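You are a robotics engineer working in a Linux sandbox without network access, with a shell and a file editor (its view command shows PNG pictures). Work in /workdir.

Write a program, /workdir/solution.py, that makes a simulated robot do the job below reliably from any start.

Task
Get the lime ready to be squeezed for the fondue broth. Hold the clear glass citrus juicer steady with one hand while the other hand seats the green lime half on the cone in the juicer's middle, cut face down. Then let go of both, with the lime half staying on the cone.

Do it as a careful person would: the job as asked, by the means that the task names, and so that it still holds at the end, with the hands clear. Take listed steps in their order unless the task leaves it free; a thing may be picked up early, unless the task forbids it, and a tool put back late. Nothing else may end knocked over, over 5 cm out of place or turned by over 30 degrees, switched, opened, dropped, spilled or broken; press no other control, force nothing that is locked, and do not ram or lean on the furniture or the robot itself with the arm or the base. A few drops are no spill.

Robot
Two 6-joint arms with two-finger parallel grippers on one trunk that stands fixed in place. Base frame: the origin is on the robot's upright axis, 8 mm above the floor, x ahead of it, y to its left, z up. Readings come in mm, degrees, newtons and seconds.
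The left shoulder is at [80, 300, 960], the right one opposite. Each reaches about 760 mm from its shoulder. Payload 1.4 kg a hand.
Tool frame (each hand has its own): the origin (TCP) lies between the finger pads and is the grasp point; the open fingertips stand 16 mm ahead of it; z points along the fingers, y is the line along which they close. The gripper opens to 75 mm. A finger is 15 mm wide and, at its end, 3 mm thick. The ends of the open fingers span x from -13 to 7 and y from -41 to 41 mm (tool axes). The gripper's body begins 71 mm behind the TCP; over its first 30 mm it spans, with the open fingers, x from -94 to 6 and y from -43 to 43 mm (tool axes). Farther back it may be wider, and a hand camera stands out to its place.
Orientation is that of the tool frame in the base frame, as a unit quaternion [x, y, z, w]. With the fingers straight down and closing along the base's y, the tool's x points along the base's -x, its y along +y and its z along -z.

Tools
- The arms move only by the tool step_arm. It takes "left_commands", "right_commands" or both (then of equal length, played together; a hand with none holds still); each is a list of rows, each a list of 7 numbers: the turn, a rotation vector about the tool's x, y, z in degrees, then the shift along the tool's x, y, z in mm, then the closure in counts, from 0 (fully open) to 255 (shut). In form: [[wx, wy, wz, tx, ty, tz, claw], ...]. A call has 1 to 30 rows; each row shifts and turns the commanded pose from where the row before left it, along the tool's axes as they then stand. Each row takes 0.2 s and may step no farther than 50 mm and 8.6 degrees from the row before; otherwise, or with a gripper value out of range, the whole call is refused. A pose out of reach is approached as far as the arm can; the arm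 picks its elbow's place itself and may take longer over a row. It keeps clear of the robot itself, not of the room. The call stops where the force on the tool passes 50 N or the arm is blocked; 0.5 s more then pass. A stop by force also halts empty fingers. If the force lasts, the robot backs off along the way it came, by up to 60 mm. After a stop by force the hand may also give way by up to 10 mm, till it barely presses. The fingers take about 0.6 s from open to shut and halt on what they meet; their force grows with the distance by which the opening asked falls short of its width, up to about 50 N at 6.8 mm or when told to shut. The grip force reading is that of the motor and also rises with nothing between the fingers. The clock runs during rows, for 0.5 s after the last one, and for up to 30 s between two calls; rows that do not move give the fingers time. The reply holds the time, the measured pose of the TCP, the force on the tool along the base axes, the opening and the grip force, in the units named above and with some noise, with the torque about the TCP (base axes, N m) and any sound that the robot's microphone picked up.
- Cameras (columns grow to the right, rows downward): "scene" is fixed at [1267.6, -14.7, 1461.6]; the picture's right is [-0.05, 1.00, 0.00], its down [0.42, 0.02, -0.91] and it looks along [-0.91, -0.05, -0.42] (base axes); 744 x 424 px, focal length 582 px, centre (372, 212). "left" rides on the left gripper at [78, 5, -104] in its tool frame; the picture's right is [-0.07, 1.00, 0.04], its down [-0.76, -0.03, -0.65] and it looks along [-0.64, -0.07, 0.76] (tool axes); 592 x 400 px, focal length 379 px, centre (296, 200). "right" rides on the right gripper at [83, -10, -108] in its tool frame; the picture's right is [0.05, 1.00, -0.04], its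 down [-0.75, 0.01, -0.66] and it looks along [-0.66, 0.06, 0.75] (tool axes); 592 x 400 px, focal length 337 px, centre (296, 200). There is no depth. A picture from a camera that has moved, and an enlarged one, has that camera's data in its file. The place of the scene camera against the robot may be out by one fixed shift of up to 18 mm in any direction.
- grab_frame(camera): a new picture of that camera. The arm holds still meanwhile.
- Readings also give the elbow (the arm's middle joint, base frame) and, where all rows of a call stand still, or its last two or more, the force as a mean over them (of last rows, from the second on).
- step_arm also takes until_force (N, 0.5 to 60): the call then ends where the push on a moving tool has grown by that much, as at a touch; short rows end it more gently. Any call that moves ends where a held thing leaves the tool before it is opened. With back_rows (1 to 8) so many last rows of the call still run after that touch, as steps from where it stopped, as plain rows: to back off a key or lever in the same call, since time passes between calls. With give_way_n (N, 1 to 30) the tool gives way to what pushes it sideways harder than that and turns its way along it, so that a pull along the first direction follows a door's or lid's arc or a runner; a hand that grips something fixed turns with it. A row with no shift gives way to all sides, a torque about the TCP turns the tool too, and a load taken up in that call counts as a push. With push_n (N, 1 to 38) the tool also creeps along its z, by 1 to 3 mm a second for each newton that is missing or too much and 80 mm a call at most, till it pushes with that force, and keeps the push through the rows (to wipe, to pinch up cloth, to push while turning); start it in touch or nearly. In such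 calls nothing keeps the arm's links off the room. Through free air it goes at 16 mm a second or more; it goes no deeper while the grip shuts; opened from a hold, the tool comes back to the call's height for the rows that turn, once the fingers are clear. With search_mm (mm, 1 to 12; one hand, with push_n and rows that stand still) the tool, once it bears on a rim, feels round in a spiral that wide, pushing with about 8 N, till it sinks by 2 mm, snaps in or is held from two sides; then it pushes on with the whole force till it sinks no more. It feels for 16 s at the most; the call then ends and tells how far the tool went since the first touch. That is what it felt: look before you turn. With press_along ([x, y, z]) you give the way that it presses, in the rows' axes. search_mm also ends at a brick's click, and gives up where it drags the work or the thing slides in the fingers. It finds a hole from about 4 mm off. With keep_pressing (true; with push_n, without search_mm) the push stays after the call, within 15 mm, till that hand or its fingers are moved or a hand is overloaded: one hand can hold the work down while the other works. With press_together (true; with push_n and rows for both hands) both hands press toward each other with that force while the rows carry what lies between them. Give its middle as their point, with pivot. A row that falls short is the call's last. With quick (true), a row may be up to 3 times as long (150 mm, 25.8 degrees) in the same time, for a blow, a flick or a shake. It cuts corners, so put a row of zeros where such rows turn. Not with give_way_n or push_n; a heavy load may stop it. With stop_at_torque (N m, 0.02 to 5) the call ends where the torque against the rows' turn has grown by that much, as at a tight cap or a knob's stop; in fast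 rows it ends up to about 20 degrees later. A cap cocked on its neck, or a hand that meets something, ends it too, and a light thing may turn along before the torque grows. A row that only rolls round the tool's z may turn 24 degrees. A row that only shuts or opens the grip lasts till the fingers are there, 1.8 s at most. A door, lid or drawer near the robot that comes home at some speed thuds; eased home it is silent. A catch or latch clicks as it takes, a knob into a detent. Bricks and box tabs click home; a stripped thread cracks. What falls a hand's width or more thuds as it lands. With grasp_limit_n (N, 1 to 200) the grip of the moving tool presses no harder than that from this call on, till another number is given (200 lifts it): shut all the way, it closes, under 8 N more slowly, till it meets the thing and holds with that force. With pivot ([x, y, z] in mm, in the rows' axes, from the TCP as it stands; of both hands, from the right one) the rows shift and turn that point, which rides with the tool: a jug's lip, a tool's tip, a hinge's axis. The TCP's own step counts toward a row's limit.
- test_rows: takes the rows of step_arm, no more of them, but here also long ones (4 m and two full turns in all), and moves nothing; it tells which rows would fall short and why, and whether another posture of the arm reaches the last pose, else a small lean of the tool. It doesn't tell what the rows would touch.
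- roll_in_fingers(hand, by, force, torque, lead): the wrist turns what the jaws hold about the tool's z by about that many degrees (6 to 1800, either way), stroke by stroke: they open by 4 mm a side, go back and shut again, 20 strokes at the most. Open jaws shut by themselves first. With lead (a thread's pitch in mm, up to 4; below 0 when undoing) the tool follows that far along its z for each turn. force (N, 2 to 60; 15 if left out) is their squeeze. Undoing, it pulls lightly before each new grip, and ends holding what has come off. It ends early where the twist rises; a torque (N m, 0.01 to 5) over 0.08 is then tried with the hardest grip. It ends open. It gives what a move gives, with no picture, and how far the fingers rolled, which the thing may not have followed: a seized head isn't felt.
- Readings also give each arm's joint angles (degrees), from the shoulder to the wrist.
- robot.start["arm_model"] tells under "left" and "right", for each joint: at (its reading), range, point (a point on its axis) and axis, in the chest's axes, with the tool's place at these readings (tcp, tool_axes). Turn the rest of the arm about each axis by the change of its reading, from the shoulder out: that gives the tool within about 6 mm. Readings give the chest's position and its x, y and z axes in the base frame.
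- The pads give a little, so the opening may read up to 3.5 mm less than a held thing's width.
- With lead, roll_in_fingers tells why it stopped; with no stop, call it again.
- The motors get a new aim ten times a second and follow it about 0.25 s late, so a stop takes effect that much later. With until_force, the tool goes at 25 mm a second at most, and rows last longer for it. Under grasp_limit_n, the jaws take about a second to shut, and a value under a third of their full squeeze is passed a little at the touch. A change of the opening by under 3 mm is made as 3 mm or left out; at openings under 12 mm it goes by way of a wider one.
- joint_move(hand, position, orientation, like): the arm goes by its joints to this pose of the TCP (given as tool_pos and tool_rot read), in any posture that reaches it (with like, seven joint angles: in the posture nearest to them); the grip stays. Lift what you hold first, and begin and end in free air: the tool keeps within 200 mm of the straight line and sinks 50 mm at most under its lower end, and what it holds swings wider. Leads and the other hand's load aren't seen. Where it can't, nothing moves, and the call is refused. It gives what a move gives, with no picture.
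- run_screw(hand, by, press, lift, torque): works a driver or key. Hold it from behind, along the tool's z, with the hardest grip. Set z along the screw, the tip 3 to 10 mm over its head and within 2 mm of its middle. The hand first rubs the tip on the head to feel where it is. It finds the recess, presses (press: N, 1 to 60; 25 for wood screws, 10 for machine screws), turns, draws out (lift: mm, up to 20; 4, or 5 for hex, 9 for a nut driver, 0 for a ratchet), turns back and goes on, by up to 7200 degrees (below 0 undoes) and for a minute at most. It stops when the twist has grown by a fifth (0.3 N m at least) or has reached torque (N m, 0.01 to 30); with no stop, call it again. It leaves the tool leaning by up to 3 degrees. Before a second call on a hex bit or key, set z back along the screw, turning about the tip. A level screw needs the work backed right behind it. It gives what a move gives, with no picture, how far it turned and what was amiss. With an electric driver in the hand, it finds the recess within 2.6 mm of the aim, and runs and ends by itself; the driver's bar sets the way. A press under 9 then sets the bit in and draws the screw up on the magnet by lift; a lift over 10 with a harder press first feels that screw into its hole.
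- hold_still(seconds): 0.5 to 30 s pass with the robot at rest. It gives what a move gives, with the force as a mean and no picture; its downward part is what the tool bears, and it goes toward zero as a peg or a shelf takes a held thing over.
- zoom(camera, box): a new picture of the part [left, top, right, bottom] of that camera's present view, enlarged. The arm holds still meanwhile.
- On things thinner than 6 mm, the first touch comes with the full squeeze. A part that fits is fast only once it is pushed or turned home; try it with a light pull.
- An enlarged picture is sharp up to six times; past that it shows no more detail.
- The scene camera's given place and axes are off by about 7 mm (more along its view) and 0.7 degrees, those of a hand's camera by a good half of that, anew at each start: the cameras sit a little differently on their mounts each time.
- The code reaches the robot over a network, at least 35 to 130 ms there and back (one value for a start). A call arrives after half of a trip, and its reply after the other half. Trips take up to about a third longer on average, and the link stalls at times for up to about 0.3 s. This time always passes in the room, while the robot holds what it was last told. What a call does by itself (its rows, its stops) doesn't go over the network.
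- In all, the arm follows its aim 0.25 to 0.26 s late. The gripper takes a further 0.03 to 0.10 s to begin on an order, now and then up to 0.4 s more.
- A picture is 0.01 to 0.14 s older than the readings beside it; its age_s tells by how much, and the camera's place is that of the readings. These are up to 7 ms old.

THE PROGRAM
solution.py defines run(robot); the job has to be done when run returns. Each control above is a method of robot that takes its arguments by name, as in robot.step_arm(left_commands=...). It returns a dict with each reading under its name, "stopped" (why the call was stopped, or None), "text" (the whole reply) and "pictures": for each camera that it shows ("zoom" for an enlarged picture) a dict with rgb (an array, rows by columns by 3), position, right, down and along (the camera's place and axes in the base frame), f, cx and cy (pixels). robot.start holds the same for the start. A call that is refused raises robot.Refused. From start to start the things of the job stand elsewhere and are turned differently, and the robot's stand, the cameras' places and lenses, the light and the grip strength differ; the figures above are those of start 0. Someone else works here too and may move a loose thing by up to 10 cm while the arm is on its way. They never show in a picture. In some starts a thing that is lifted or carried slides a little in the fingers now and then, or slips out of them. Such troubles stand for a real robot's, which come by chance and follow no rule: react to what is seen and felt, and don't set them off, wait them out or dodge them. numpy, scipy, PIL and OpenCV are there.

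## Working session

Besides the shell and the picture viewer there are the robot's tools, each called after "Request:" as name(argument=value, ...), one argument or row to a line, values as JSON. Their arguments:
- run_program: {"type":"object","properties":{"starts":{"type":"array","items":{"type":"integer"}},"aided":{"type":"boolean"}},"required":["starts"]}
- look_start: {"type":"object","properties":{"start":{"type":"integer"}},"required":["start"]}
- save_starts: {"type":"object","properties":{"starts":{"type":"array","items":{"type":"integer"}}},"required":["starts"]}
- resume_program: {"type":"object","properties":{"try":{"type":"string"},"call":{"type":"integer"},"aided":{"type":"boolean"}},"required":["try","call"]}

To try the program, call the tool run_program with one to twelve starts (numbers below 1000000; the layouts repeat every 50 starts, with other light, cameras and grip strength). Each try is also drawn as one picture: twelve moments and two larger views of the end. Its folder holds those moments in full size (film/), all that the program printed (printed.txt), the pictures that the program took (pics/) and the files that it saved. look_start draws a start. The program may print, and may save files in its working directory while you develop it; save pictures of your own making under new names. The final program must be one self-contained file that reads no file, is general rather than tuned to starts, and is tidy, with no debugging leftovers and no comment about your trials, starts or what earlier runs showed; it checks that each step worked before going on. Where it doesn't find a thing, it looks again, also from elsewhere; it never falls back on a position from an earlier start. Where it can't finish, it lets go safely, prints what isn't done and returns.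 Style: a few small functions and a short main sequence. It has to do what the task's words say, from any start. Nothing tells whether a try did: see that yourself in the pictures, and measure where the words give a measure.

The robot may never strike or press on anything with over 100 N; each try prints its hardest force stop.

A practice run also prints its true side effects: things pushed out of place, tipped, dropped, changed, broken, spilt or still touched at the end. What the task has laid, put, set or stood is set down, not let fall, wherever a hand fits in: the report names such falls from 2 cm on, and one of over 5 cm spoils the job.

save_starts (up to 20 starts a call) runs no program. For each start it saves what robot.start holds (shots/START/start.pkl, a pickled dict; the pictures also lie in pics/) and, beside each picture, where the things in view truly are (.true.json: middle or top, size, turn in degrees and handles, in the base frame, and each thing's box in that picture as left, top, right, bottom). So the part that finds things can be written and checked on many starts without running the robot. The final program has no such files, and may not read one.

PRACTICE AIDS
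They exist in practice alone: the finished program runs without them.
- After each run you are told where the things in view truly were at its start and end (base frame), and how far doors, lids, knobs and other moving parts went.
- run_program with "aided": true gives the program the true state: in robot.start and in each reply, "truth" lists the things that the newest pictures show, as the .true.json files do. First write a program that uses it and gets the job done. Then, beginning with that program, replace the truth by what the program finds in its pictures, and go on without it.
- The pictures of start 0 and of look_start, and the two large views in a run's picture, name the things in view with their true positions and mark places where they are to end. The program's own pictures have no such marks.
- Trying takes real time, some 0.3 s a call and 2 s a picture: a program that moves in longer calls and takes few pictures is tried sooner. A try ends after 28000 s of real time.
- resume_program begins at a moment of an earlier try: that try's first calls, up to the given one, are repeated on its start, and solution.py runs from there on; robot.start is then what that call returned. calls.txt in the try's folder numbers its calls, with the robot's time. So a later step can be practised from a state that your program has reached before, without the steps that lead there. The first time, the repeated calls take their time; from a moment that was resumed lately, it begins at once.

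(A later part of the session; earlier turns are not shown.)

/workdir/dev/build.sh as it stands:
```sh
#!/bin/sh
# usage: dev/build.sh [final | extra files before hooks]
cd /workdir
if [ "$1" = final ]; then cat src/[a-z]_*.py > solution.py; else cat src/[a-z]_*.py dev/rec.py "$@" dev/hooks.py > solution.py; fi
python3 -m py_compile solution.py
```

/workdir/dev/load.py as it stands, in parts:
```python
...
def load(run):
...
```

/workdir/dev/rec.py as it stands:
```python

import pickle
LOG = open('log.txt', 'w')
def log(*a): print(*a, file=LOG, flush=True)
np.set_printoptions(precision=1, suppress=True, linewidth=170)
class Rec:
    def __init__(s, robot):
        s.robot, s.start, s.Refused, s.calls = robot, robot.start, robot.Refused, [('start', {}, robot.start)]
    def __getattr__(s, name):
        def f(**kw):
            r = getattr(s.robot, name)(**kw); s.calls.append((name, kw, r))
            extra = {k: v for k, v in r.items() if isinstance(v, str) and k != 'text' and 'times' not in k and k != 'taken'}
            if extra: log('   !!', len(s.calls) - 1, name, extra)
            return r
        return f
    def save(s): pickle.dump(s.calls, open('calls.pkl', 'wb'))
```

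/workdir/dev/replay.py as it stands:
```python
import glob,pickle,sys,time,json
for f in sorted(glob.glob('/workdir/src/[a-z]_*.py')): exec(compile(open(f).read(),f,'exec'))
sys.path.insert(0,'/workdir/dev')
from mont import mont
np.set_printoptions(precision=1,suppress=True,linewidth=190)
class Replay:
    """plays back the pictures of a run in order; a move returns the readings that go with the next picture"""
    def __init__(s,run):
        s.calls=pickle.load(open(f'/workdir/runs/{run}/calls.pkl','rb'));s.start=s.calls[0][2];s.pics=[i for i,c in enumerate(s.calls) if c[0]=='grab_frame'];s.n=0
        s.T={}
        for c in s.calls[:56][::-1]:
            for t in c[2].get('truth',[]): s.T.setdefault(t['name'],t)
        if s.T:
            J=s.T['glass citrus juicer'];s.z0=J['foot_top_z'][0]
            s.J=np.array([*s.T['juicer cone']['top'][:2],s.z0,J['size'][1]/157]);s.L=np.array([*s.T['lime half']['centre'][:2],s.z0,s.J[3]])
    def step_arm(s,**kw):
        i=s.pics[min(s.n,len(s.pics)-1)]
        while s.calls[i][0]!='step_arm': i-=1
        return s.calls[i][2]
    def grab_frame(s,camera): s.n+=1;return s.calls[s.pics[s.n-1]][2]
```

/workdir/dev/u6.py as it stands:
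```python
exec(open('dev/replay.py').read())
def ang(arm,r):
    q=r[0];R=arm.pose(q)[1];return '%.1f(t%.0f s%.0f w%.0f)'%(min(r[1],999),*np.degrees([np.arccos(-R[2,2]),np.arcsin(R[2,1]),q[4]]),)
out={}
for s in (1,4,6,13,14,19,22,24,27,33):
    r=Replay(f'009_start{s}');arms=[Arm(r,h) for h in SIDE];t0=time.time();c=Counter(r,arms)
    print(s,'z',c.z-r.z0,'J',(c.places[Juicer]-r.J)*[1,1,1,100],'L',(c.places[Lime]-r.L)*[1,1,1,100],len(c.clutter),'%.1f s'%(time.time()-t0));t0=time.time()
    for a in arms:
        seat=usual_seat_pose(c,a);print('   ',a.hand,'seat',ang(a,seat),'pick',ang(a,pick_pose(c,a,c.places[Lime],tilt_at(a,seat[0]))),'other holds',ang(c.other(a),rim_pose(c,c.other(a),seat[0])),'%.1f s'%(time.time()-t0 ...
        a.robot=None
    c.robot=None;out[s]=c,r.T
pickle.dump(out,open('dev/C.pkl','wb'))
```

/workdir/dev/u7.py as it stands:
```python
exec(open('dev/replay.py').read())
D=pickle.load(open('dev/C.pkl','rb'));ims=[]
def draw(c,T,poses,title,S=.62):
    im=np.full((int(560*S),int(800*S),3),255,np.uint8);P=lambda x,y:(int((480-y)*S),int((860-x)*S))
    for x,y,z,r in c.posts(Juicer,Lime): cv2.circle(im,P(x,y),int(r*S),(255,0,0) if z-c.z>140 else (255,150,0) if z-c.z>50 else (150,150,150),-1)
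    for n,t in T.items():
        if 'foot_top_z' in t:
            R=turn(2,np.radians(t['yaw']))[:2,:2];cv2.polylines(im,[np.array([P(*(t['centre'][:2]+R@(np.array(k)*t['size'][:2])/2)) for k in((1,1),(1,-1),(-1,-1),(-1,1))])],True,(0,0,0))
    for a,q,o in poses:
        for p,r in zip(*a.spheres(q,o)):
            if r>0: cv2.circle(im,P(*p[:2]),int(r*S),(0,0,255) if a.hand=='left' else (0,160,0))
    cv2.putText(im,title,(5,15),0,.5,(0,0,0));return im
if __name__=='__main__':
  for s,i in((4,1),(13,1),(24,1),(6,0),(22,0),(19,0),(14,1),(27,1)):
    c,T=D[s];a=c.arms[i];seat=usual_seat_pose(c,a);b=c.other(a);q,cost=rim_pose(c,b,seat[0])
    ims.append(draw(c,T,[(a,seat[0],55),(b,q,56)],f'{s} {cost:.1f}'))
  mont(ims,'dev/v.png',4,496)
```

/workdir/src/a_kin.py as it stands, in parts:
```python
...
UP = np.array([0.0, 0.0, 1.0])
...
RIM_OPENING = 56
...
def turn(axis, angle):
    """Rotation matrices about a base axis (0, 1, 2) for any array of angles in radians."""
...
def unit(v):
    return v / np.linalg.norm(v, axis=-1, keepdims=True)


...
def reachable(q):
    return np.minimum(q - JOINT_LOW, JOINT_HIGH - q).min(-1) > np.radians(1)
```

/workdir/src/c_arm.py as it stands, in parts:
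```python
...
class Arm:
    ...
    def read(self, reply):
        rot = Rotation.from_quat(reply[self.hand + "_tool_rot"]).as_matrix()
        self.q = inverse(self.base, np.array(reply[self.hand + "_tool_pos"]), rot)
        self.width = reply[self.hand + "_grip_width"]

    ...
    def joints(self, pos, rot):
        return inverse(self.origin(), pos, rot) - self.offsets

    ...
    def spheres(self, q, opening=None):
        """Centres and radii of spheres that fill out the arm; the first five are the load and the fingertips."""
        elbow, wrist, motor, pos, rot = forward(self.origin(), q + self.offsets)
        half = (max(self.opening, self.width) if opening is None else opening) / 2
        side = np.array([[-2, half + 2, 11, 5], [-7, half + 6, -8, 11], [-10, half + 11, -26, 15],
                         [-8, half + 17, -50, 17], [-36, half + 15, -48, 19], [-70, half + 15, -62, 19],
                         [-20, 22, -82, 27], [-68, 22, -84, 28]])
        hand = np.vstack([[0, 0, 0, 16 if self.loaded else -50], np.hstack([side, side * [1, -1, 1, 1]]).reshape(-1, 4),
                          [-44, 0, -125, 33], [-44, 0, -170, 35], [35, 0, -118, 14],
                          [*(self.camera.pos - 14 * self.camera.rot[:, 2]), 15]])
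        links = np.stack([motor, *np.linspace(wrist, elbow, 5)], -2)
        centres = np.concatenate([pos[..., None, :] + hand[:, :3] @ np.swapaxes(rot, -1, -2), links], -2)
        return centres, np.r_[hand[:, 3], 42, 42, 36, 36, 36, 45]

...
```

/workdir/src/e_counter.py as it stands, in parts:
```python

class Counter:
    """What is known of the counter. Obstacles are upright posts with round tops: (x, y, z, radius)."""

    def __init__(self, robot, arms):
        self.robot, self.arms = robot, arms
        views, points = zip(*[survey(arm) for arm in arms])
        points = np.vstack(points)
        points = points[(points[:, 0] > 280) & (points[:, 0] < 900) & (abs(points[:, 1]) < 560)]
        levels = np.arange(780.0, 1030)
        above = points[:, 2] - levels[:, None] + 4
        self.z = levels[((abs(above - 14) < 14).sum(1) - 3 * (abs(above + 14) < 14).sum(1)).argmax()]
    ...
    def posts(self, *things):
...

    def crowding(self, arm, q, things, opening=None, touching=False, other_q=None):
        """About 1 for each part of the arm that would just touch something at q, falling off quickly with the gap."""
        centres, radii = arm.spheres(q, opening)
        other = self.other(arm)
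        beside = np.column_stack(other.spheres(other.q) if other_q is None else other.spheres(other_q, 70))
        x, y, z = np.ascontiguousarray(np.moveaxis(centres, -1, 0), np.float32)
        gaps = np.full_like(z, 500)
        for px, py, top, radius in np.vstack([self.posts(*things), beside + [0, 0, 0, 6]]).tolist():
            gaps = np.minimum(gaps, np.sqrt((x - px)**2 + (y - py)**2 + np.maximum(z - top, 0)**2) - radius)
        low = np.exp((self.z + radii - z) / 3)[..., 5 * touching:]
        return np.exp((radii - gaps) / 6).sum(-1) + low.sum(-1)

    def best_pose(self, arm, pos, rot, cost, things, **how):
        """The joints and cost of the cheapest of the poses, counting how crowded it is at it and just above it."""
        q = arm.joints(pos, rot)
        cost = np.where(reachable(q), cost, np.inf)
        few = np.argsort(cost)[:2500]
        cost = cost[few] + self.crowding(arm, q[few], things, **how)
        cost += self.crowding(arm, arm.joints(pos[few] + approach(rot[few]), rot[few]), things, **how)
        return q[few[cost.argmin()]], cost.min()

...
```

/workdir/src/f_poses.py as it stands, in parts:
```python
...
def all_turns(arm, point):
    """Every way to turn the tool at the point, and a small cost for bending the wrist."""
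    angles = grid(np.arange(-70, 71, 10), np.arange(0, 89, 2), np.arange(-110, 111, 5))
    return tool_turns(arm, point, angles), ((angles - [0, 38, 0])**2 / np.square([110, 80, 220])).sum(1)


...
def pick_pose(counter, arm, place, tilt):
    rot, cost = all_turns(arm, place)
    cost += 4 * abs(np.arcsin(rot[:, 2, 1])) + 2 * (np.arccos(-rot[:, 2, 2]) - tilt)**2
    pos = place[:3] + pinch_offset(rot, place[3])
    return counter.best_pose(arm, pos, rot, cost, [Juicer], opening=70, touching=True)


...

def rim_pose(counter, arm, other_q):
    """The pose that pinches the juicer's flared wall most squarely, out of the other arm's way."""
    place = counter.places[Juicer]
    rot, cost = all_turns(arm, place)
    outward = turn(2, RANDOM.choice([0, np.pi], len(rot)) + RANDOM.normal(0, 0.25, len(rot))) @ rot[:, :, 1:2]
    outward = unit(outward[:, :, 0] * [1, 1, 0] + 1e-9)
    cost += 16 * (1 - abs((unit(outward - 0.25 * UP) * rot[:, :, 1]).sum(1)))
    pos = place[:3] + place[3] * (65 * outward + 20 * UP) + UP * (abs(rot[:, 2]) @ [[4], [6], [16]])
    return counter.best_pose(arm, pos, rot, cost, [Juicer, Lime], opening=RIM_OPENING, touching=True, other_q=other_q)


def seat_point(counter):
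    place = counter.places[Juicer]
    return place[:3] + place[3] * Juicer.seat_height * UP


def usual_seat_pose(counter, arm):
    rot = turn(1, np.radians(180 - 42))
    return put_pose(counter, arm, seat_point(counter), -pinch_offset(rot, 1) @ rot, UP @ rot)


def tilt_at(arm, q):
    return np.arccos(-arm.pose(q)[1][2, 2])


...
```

View /workdir/dev/v.png

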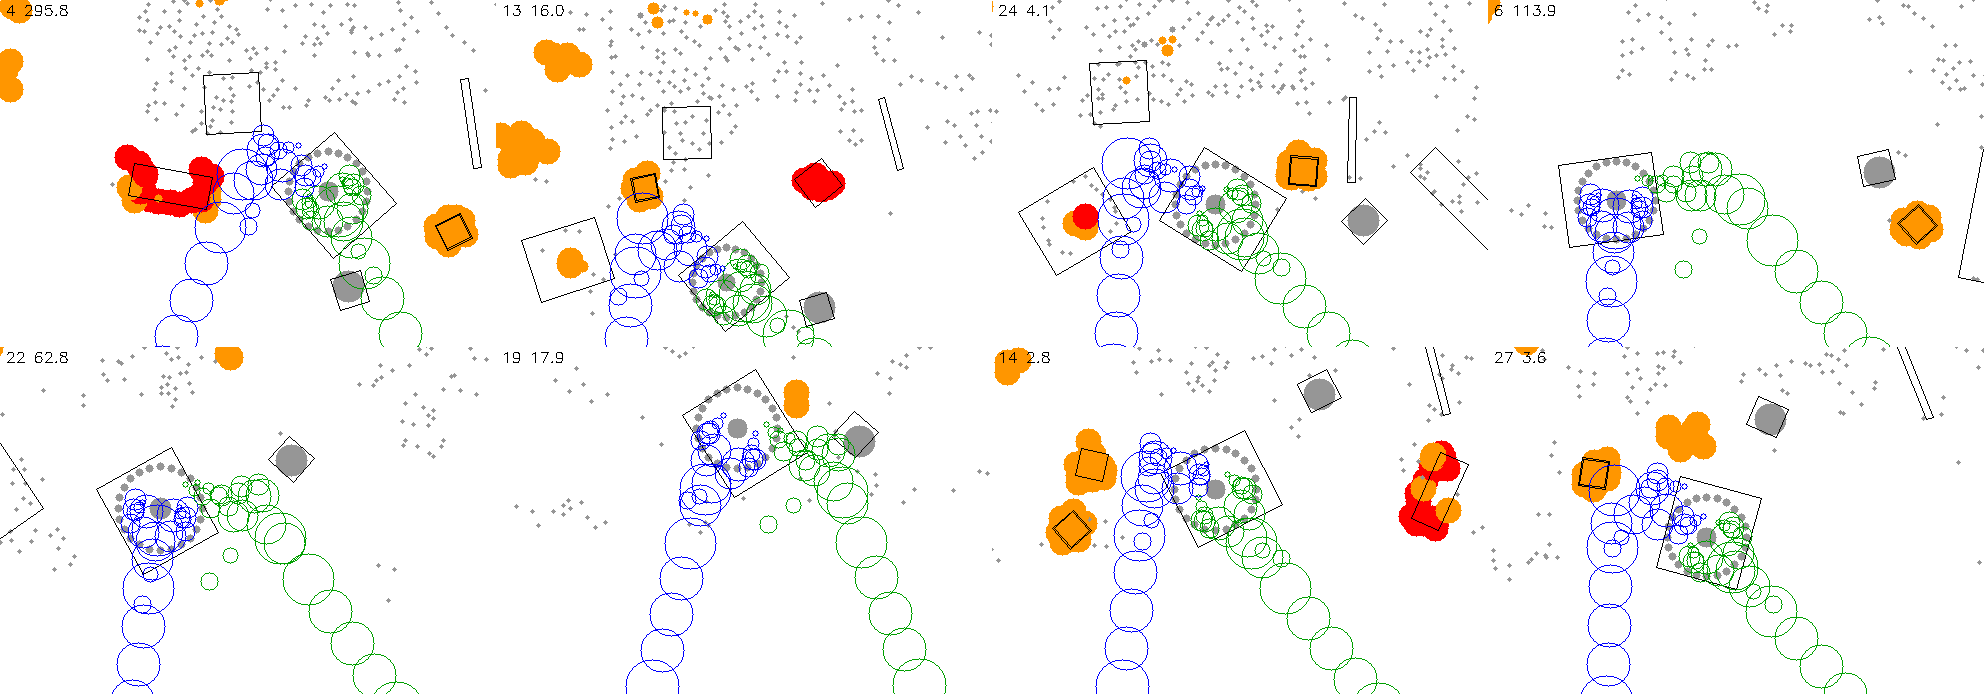

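```bash
cd /workdir && python3 - <<'E'
import re
def sub(f,a,b):
    s=open(f).read();assert a in s,(f,a);open(f,'w').write(s.replace(a,b))
def between(f,a,b,new):
    s=open(f).read();i=s.index(a);j=s.index(b,i) if b else len(s);open(f,'w').write(s[:i]+new+s[j:])
open('dev/ed.py','w').write('''def sub(f,a,b):
    f='/workdir/src/'+f+'.py';s=open(f).read();assert a in s,(f,a);open(f,'w').write(s.replace(a,b))
def between(f,a,b,new):
    f='/workdir/src/'+f+'.py';s=open(f).read();i=s.index(a);j=s.index(b,i) if b else len(s);open(f,'w').write(s[:i]+new+s[j:])
''')
exec(open('dev/ed.py').read())
between('c_arm','        side = np.array','        hand = ','''        side = np.array([[-2, half + 1, 11, 5], [-6, half + 3, -8, 9], [-9, half + 7, -28, 13], [-8, half + 11, -53, 15],
                         [-36, half + 11, -50, 16], [-70, half + 11, -62, 16], [-20, 22, -86, 26], [-68, 22, -86, 27]])
''')
between('e_counter','    def crowding','    def best_pose','''    def crowding(self, arm, q, things, opening=None, touching=False):
        """How near the arm at q comes to the clutter, the things, the other arm and the counter."""
        centres, radii = arm.spheres(q, opening)
        other = self.other(arm)
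        low = np.exp((self.z + radii - centres[..., 2]) / 3)[..., 5 * touching:].sum(-1)
        return (low + nearness(centres, radii, self.posts(*things), posts=True)
                + nearness(centres, radii, np.column_stack(other.spheres(other.q))))

''')
sub('e_counter','''

class Counter:''','''

def nearness(centres, radii, obstacles, posts=False):
    """About 1 for each sphere that just touches an obstacle (x, y, z, radius), falling off quickly with the gap."""
    x, y, z = np.ascontiguousarray(np.moveaxis(centres, -1, 0), np.float32)
    gaps = np.full_like(z, 300)
    for ox, oy, oz, radius in obstacles.tolist():
        rise = np.maximum(z - oz, 0) if posts else z - oz
        gaps = np.minimum(gaps, np.sqrt((x - ox)**2 + (y - oy)**2 + rise**2) - radius)
    return np.exp((radii - gaps) / 5).sum(-1)


class Counter:''')
between('f_poses','def rim_pose','def seat_point','''def rim_pose(counter, arm, seat):
    """The pose that pinches the juicer's flared wall most squarely, clear of the other arm's joints 'seat'."""
    place = counter.places[Juicer]
    rot, cost = all_turns(arm, place)
    skews = np.radians([-30, -15, 0, 15, 30, 150, 165, 180, 195, 210])
    outward = unit((rot[:, :, 1] * [1, 1, 0] + 1e-9) @ turn(2, skews))
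    cost = cost + 16 * (1 - abs((unit(outward - 0.25 * UP) * rot[:, :, 1]).sum(-1)))
    pos = place[:3] + place[3] * (65 * outward + 20 * UP) + UP * (abs(rot[:, 2]) @ [[4], [6], [16]])
    q = arm.joints(pos, rot)
    fit = reachable(q) & (cost < 5)
    cost[fit] += nearness(*arm.spheres(q[fit], 14), np.column_stack(counter.other(arm).spheres(seat, 66)))
    return counter.best_pose(arm, pos.reshape(-1, 3), np.tile(rot, (len(skews), 1, 1)), np.where(fit, cost, np.inf).ravel(),
                             [Juicer, Lime], opening=RIM_OPENING, touching=True)


''')
E
time python3 dev/u7.py; cat > dev/u8.py <<'E'
exec(open('dev/u6.py').read().split('out={}')[0])
for s,(c,T) in pickle.load(open('dev/C.pkl','rb')).items():
    c.z=c.places[Juicer][2]=c.places[Lime][2]=T['lime half']['foot_top_z'][0];print(s,end='')
    for a in c.arms:
        seat=usual_seat_pose(c,a);print('  ',a.hand[0].upper(),'seat',ang(a,seat),'pick',ang(a,pick_pose(c,a,c.places[Lime],tilt_at(a,seat[0]))),'hold',ang(c.other(a),rim_pose(c,c.other(a),seat[0])),end='')
    print()
E
python3 dev/u8.py
```

```text
1   L seat 0.0(t42 s-0 w2) pick 0.0(t42 s-0 w2) hold 0.8(t54 s24 w16)   R seat 0.4(t52 s0 w-1) pick 0.0(t46 s0 w-1) hold 0.4(t46 s-14 w-26)
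4   L seat 0.0(t44 s-0 w1) pick 0.0(t42 s-0 w1) hold 1.0(t36 s25 w25)   R seat 0.0(t42 s-0 w1) pick 0.0(t42 s-0 w1) hold 2.2(t54 s-24 w-7)
6   L seat 0.0(t42 s0 w2) pick 2.6(t56 s-28 w-0) hold 2.7(t62 s39 w-3)   R seat 8.8(t70 s-46 w9) pick 3.0(t32 s-5 w-16) hold 0.4(t42 s-13 w-5)
13   L seat 0.0(t42 s0 w1) pick 0.0(t40 s-0 w0) hold 0.9(t38 s18 w33)   R seat 0.0(t42 s0 w4) pick 0.2(t42 s0 w35) hold 0.8(t52 s-19 w-37)
14   L seat 0.0(t42 s-0 w-1) pick 999.0(t82 s81 w-9) hold 1.4(t58 s29 w6)   R seat 2.0(t62 s-9 w-2) pick 20.6(t74 s-47 w7) hold 0.4(t42 s-13 w-21)
19   L seat 2.9(t64 s13 w-14) pick 42.5(t74 s56 w-11) hold 5.5(t68 s49 w-16)   R seat 19.6(t84 s-55 w9) pick 2.7(t54 s28 w-7) hold 0.9(t56 s-21 w11)
22   L seat 0.0(t42 s-0 w1) pick 3.4(t62 s-39 w8) hold 3.0(t64 s-35 w26)   R seat 12.4(t78 s-53 w6) pick 2.6(t60 s-30 w-5) hold 0.3(t36 s-14 w-5)
24   L seat 0.0(t42 s-0 w-1) pick 0.0(t42 s-0 w-0) hold 3.8(t60 s26 w-11)   R seat 0.3(t50 s-0 w3) pick 0.0(t46 s-0 w3) hold 0.5(t42 s-16 w-28)
27   L seat 0.0(t42 s0 w-1) pick 9.4(t68 s49 w3) hold 0.8(t56 s24 w26)   R seat 0.3(t50 s0 w-0) pick 8.4(t70 s-46 w8) hold 0.5(t46 s-18 w-31)
33   L seat 5.5(t64 s-35 w10) pick 234.3(t74 s-71 w22) hold 292.9(t78 s-49 w5)   R seat 999.0(t0 s-0 w-0) pick 1.7(t42 s3 w-8) hold 1.2(t58 s17 w-3)
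real	0m4.188s
user	0m3.945s
sys	0m0.376s
```

View /workdir/dev/v.png

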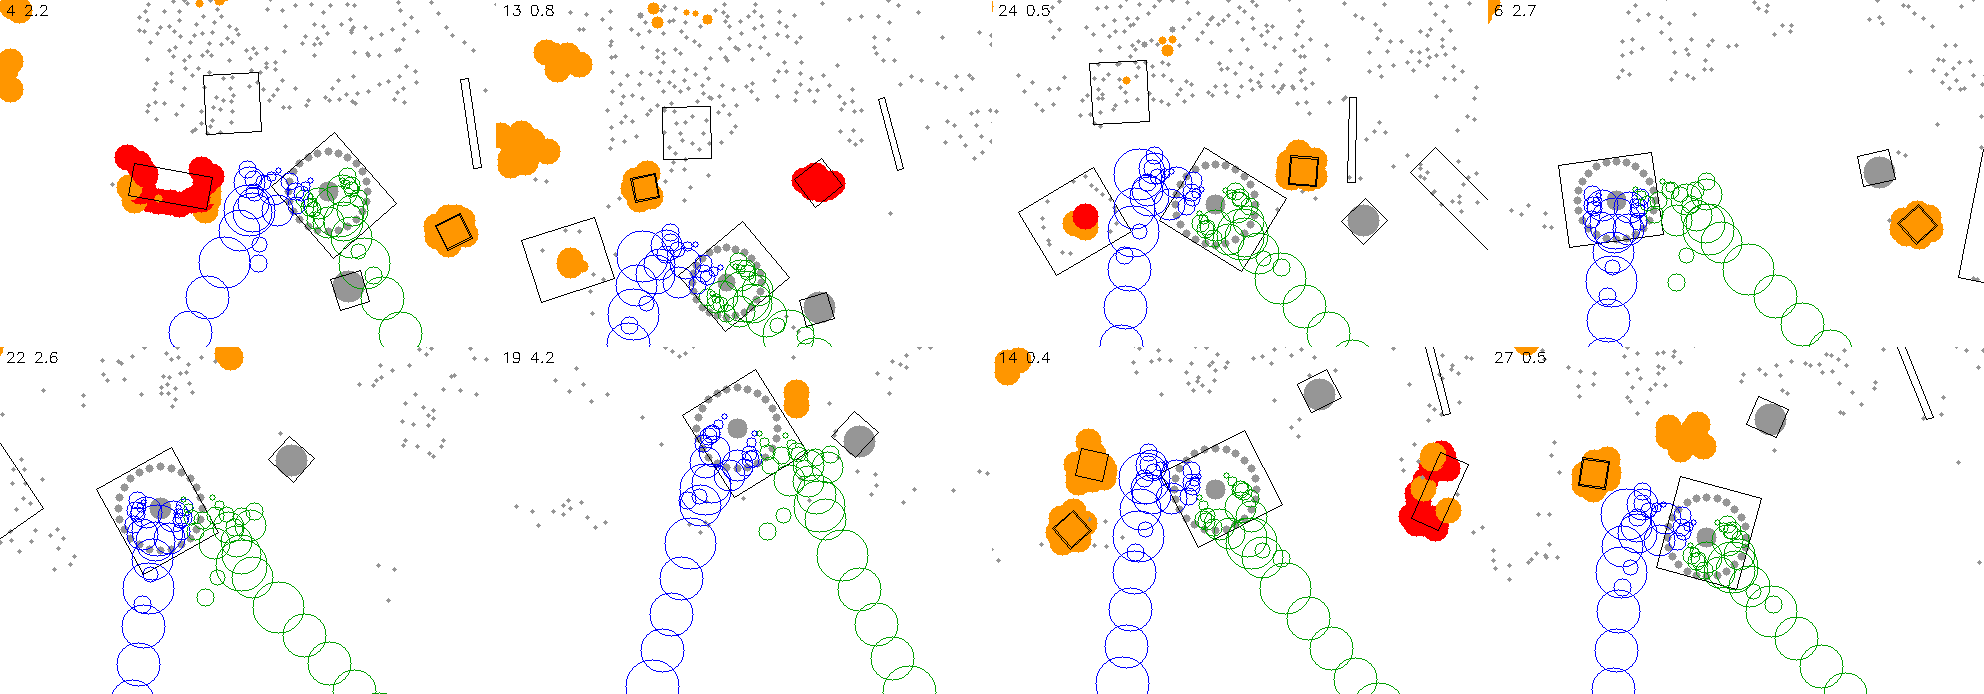

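```bash
cd /workdir && dev/build.sh
wc -l solution.py
```

```text
809 solution.py
```

Request:
run_program(
  starts=[25,34,0],
  aided=true,
)

```text
start 25: the program ran to its end; ended at 178 s after 118 calls; force stops 0; side effects: none; picture: runs/010_start25/film.png
truly, at the start (base frame, mm): glass citrus juicer middle [501.0, 102.0, 945.0], turned 119.0 degrees; lime half middle [594.0, -242.0, 935.0], turned -22.0 degrees; juicer cone top [509.0, 106.0, 948.0], turned -102.0 degrees; two zone key middle [384.0, 493.0, 924.0], slid to -0.0 (shut 0.0, open 2.0); three zone key middle [389.0, 447.0, 924.0], slid to -0.0 (shut 0.0, open 2.0); one zone key middle [379.0, 539.0, 924.0], slid to -0.0 (shut 0.0, open 2.0); four zone key middle [394.0, 401.0, 924.0], slid to -0.0 (shut 0.0, open 2.0); plus key middle [371.0, 609.0, 924.0], slid to -0.0 (shut 0.0, open 2.0); minus key middle [366.0, 655.0, 924.0], slid to -0.0 (shut 0.0, open 2.0); wooden spoon middle [577.0, -423.0, 927.0], turned 0.0 degrees; lemongrass stalk middle [718.0, -196.0, 924.0], turned -27.0 degrees; lemongrass stalk middle [741.0, -275.0, 924.0], turned 20.0 degrees
truly, at the end (base frame, mm): glass citrus juicer middle [503.0, 98.0, 945.0], turned 120.0 degrees; lime half middle [610.0, -154.0, 935.0], turned -24.0 degrees; juicer cone top [512.0, 103.0, 948.0], turned -101.0 degrees; four zone key middle [394.0, 401.0, 924.0], slid to -0.0 (shut 0.0, open 2.0); three zone key middle [389.0, 447.0, 924.0], slid to -0.0 (shut 0.0, open 2.0); two zone key middle [384.0, 493.0, 924.0], slid to -0.0 (shut 0.0, open 2.0); one zone key middle [379.0, 539.0, 924.0], slid to -0.0 (shut 0.0, open 2.0); wooden spoon middle [577.0, -423.0, 927.0], turned 0.0 degrees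; plus key middle [371.0, 609.0, 924.0], slid to -0.0 (shut 0.0, open 2.0)
truly, parts that move: two zone key slides from 0 (shut) to 2 (open) mm: -0 at the start, -0 to -0 on the way, -0 at the end; three zone key slides from 0 (shut) to 2 (open) mm: -0 at the start, -0 to -0 on the way, -0 at the end; one zone key slides from 0 (shut) to 2 (open) mm: -0 at the start, -0 to -0 on the way, -0 at the end; four zone key slides from 0 (shut) to 2 (open) mm: -0 at the start, -0 to -0 on the way, -0 at the end; plus key slides from 0 (shut) to 2 (open) mm: -0 at the start, -0 to -0 on the way, -0 at the end; minus key slides from 0 (shut) to 2 (open) mm: -0 at the start, -0 to -0 on the way, -0 at the end; spring onion leaf turns from -70 (shut) to 70 (open) degrees: 0 at the start, 0 to 0 on the way, 0 at the end; spring onion leaf turns from -70 (shut) to 70 (open) degrees: 0 at the start, 0 to 0 on the way, 0 at the end
Not done: the lime half isn't seated on the cone: the lime half can't be made out from close by

start 34: the program ran to its end; ended at 179 s after 117 calls; force stops 0; side effects: none; picture: runs/010_start34/film.png
truly, at the start (base frame, mm): glass citrus juicer middle [604.0, 22.0, 980.0], turned -23.0 degrees; lime half middle [547.0, -154.0, 970.0], turned -29.0 degrees; juicer cone top [600.0, 12.0, 983.0], turned 116.0 degrees; wooden spoon middle [598.0, -351.0, 961.0], turned -29.0 degrees; top utensil unit drawer middle [657.0, 124.0, 825.0], slid to 0.0 (shut 0.0, open 503.0); store cupboard door middle [483.0, -460.0, 540.0], turned to 0.0 degrees (shut 0.0, open 108.0); second utensil unit drawer middle [657.0, 124.0, 673.0], slid to 0.0 (shut 0.0, open 503.0)
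truly, at the end (base frame, mm): glass citrus juicer middle [599.0, 9.0, 980.0], turned -22.0 degrees; lime half middle [594.0, -1.0, 999.0], turned 17.0 degrees; juicer cone top [595.0, -1.0, 983.0], turned 117.0 degrees; wooden spoon middle [598.0, -351.0, 961.0], turned -29.0 degrees
truly, parts that move: top utensil unit drawer slides from 0 (shut) to 503 (open) mm: 0 at the start, 0 to 0 on the way, 0 at the end; store cupboard door turns from 0 (shut) to 108 (open) degrees: 0 at the start, 0 to 0 on the way, 0 at the end; second utensil unit drawer slides from 0 (shut) to 503 (open) mm: 0 at the start, 0 to 0 on the way, 0 at the end; four zone key slides from 0 (shut) to 2 (open) mm: -0 at the start, -0 to -0 on the way, -0 at the end; spring onion leaf turns from -70 (shut) to 70 (open) degrees: 0 at the start, 0 to 0 on the way, 0 at the end; spring onion leaf turns from -70 (shut) to 70 (open) degrees: 0 at the start, 0 to 0 on the way, 0 at the end; spring onion leaf turns from -70 (shut) to 70 (open) degrees: -0.1 at the start, -0.1 to -0.1 on the way, -0.1 at the end; spring onion leaf turns from -70 (shut) to 70 (open) degrees: -0.1 at the start, -0.1 to -0.1 on the way, -0.1 at the end
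The lime half sits on the cone.

start 0: the program ran to its end; ended at 160 s after 114 calls; force stops 0; side effects: none; picture: runs/010_start0/film.png
truly, at the start (base frame, mm): glass citrus juicer middle [596.0, 111.0, 986.0], turned -94.0 degrees; lime half middle [581.0, -107.0, 976.0], turned -112.0 degrees; juicer cone top [586.0, 112.0, 989.0], turned 45.0 degrees; four zone key middle [487.0, 439.0, 964.0], slid to -0.0 (shut 0.0, open 2.0); three zone key middle [492.0, 488.0, 964.0], slid to -0.0 (shut 0.0, open 2.0); wooden spoon middle [495.0, -445.0, 967.0], turned -11.0 degrees; fondue pot middle [493.0, -688.0, 1015.0], turned -75.0 degrees; lemongrass stalk middle [645.0, -311.0, 964.0], turned -24.0 degrees
truly, at the end (base frame, mm): glass citrus juicer middle [590.0, 139.0, 986.0], turned -93.0 degrees; lime half middle [581.0, -107.0, 976.0], turned -112.0 degrees; juicer cone top [580.0, 139.0, 989.0], turned 46.0 degrees; four zone key middle [487.0, 439.0, 964.0], slid to -0.0 (shut 0.0, open 2.0); three zone key middle [492.0, 488.0, 964.0], slid to -0.0 (shut 0.0, open 2.0); wooden spoon middle [495.0, -445.0, 967.0], turned -11.0 degrees; lemongrass stalk middle [645.0, -311.0, 964.0], turned -24.0 degrees
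truly, parts that move: four zone key slides from 0 (shut) to 2 (open) mm: -0 at the start, -0 to -0 on the way, -0 at the end; three zone key slides from 0 (shut) to 2 (open) mm: -0 at the start, -0 to -0 on the way, -0 at the end; two zone key slides from 0 (shut) to 2 (open) mm: -0 at the start, -0 to -0 on the way, -0 at the end; top utensil unit drawer slides from 0 (shut) to 510 (open) mm: 0 at the start, 0 to 0 on the way, 0 at the end; second utensil unit drawer slides from 0 (shut) to 510 (open) mm: 0 at the start, 0 to 0 on the way, 0 at the end; spring onion leaf turns from -70 (shut) to 70 (open) degrees: 0 at the start, 0 to 0 on the way, 0 at the end; spring onion leaf turns from -70 (shut) to 70 (open) degrees: 0 at the start, 0 to 0 on the way, 0 at the end; spring onion leaf turns from -70 (shut) to 70 (open) degrees: -0.1 at the start, -0.1 to -0.1 on the way, -0.1 at the end
Not done: the lime half isn't seated on the cone: the lime half can't be made out from close by
```

```bash
cd /workdir && wc -l src/*.py && ls runs | tail -20
```

```text
   84 src/a_kin.py
  149 src/b_view.py
  102 src/c_arm.py
   70 src/d_survey.py
  131 src/e_counter.py
   91 src/f_poses.py
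  117 src/g_steps.py
  744 total
007_start33
007_start8
008_start16
008_start23
008_start25
008_start29
008_start34
009_start1
009_start13
009_start14
009_start19
009_start22
009_start24
009_start27
009_start33
009_start4
009_start6
010_start0
010_start25
010_start34
```

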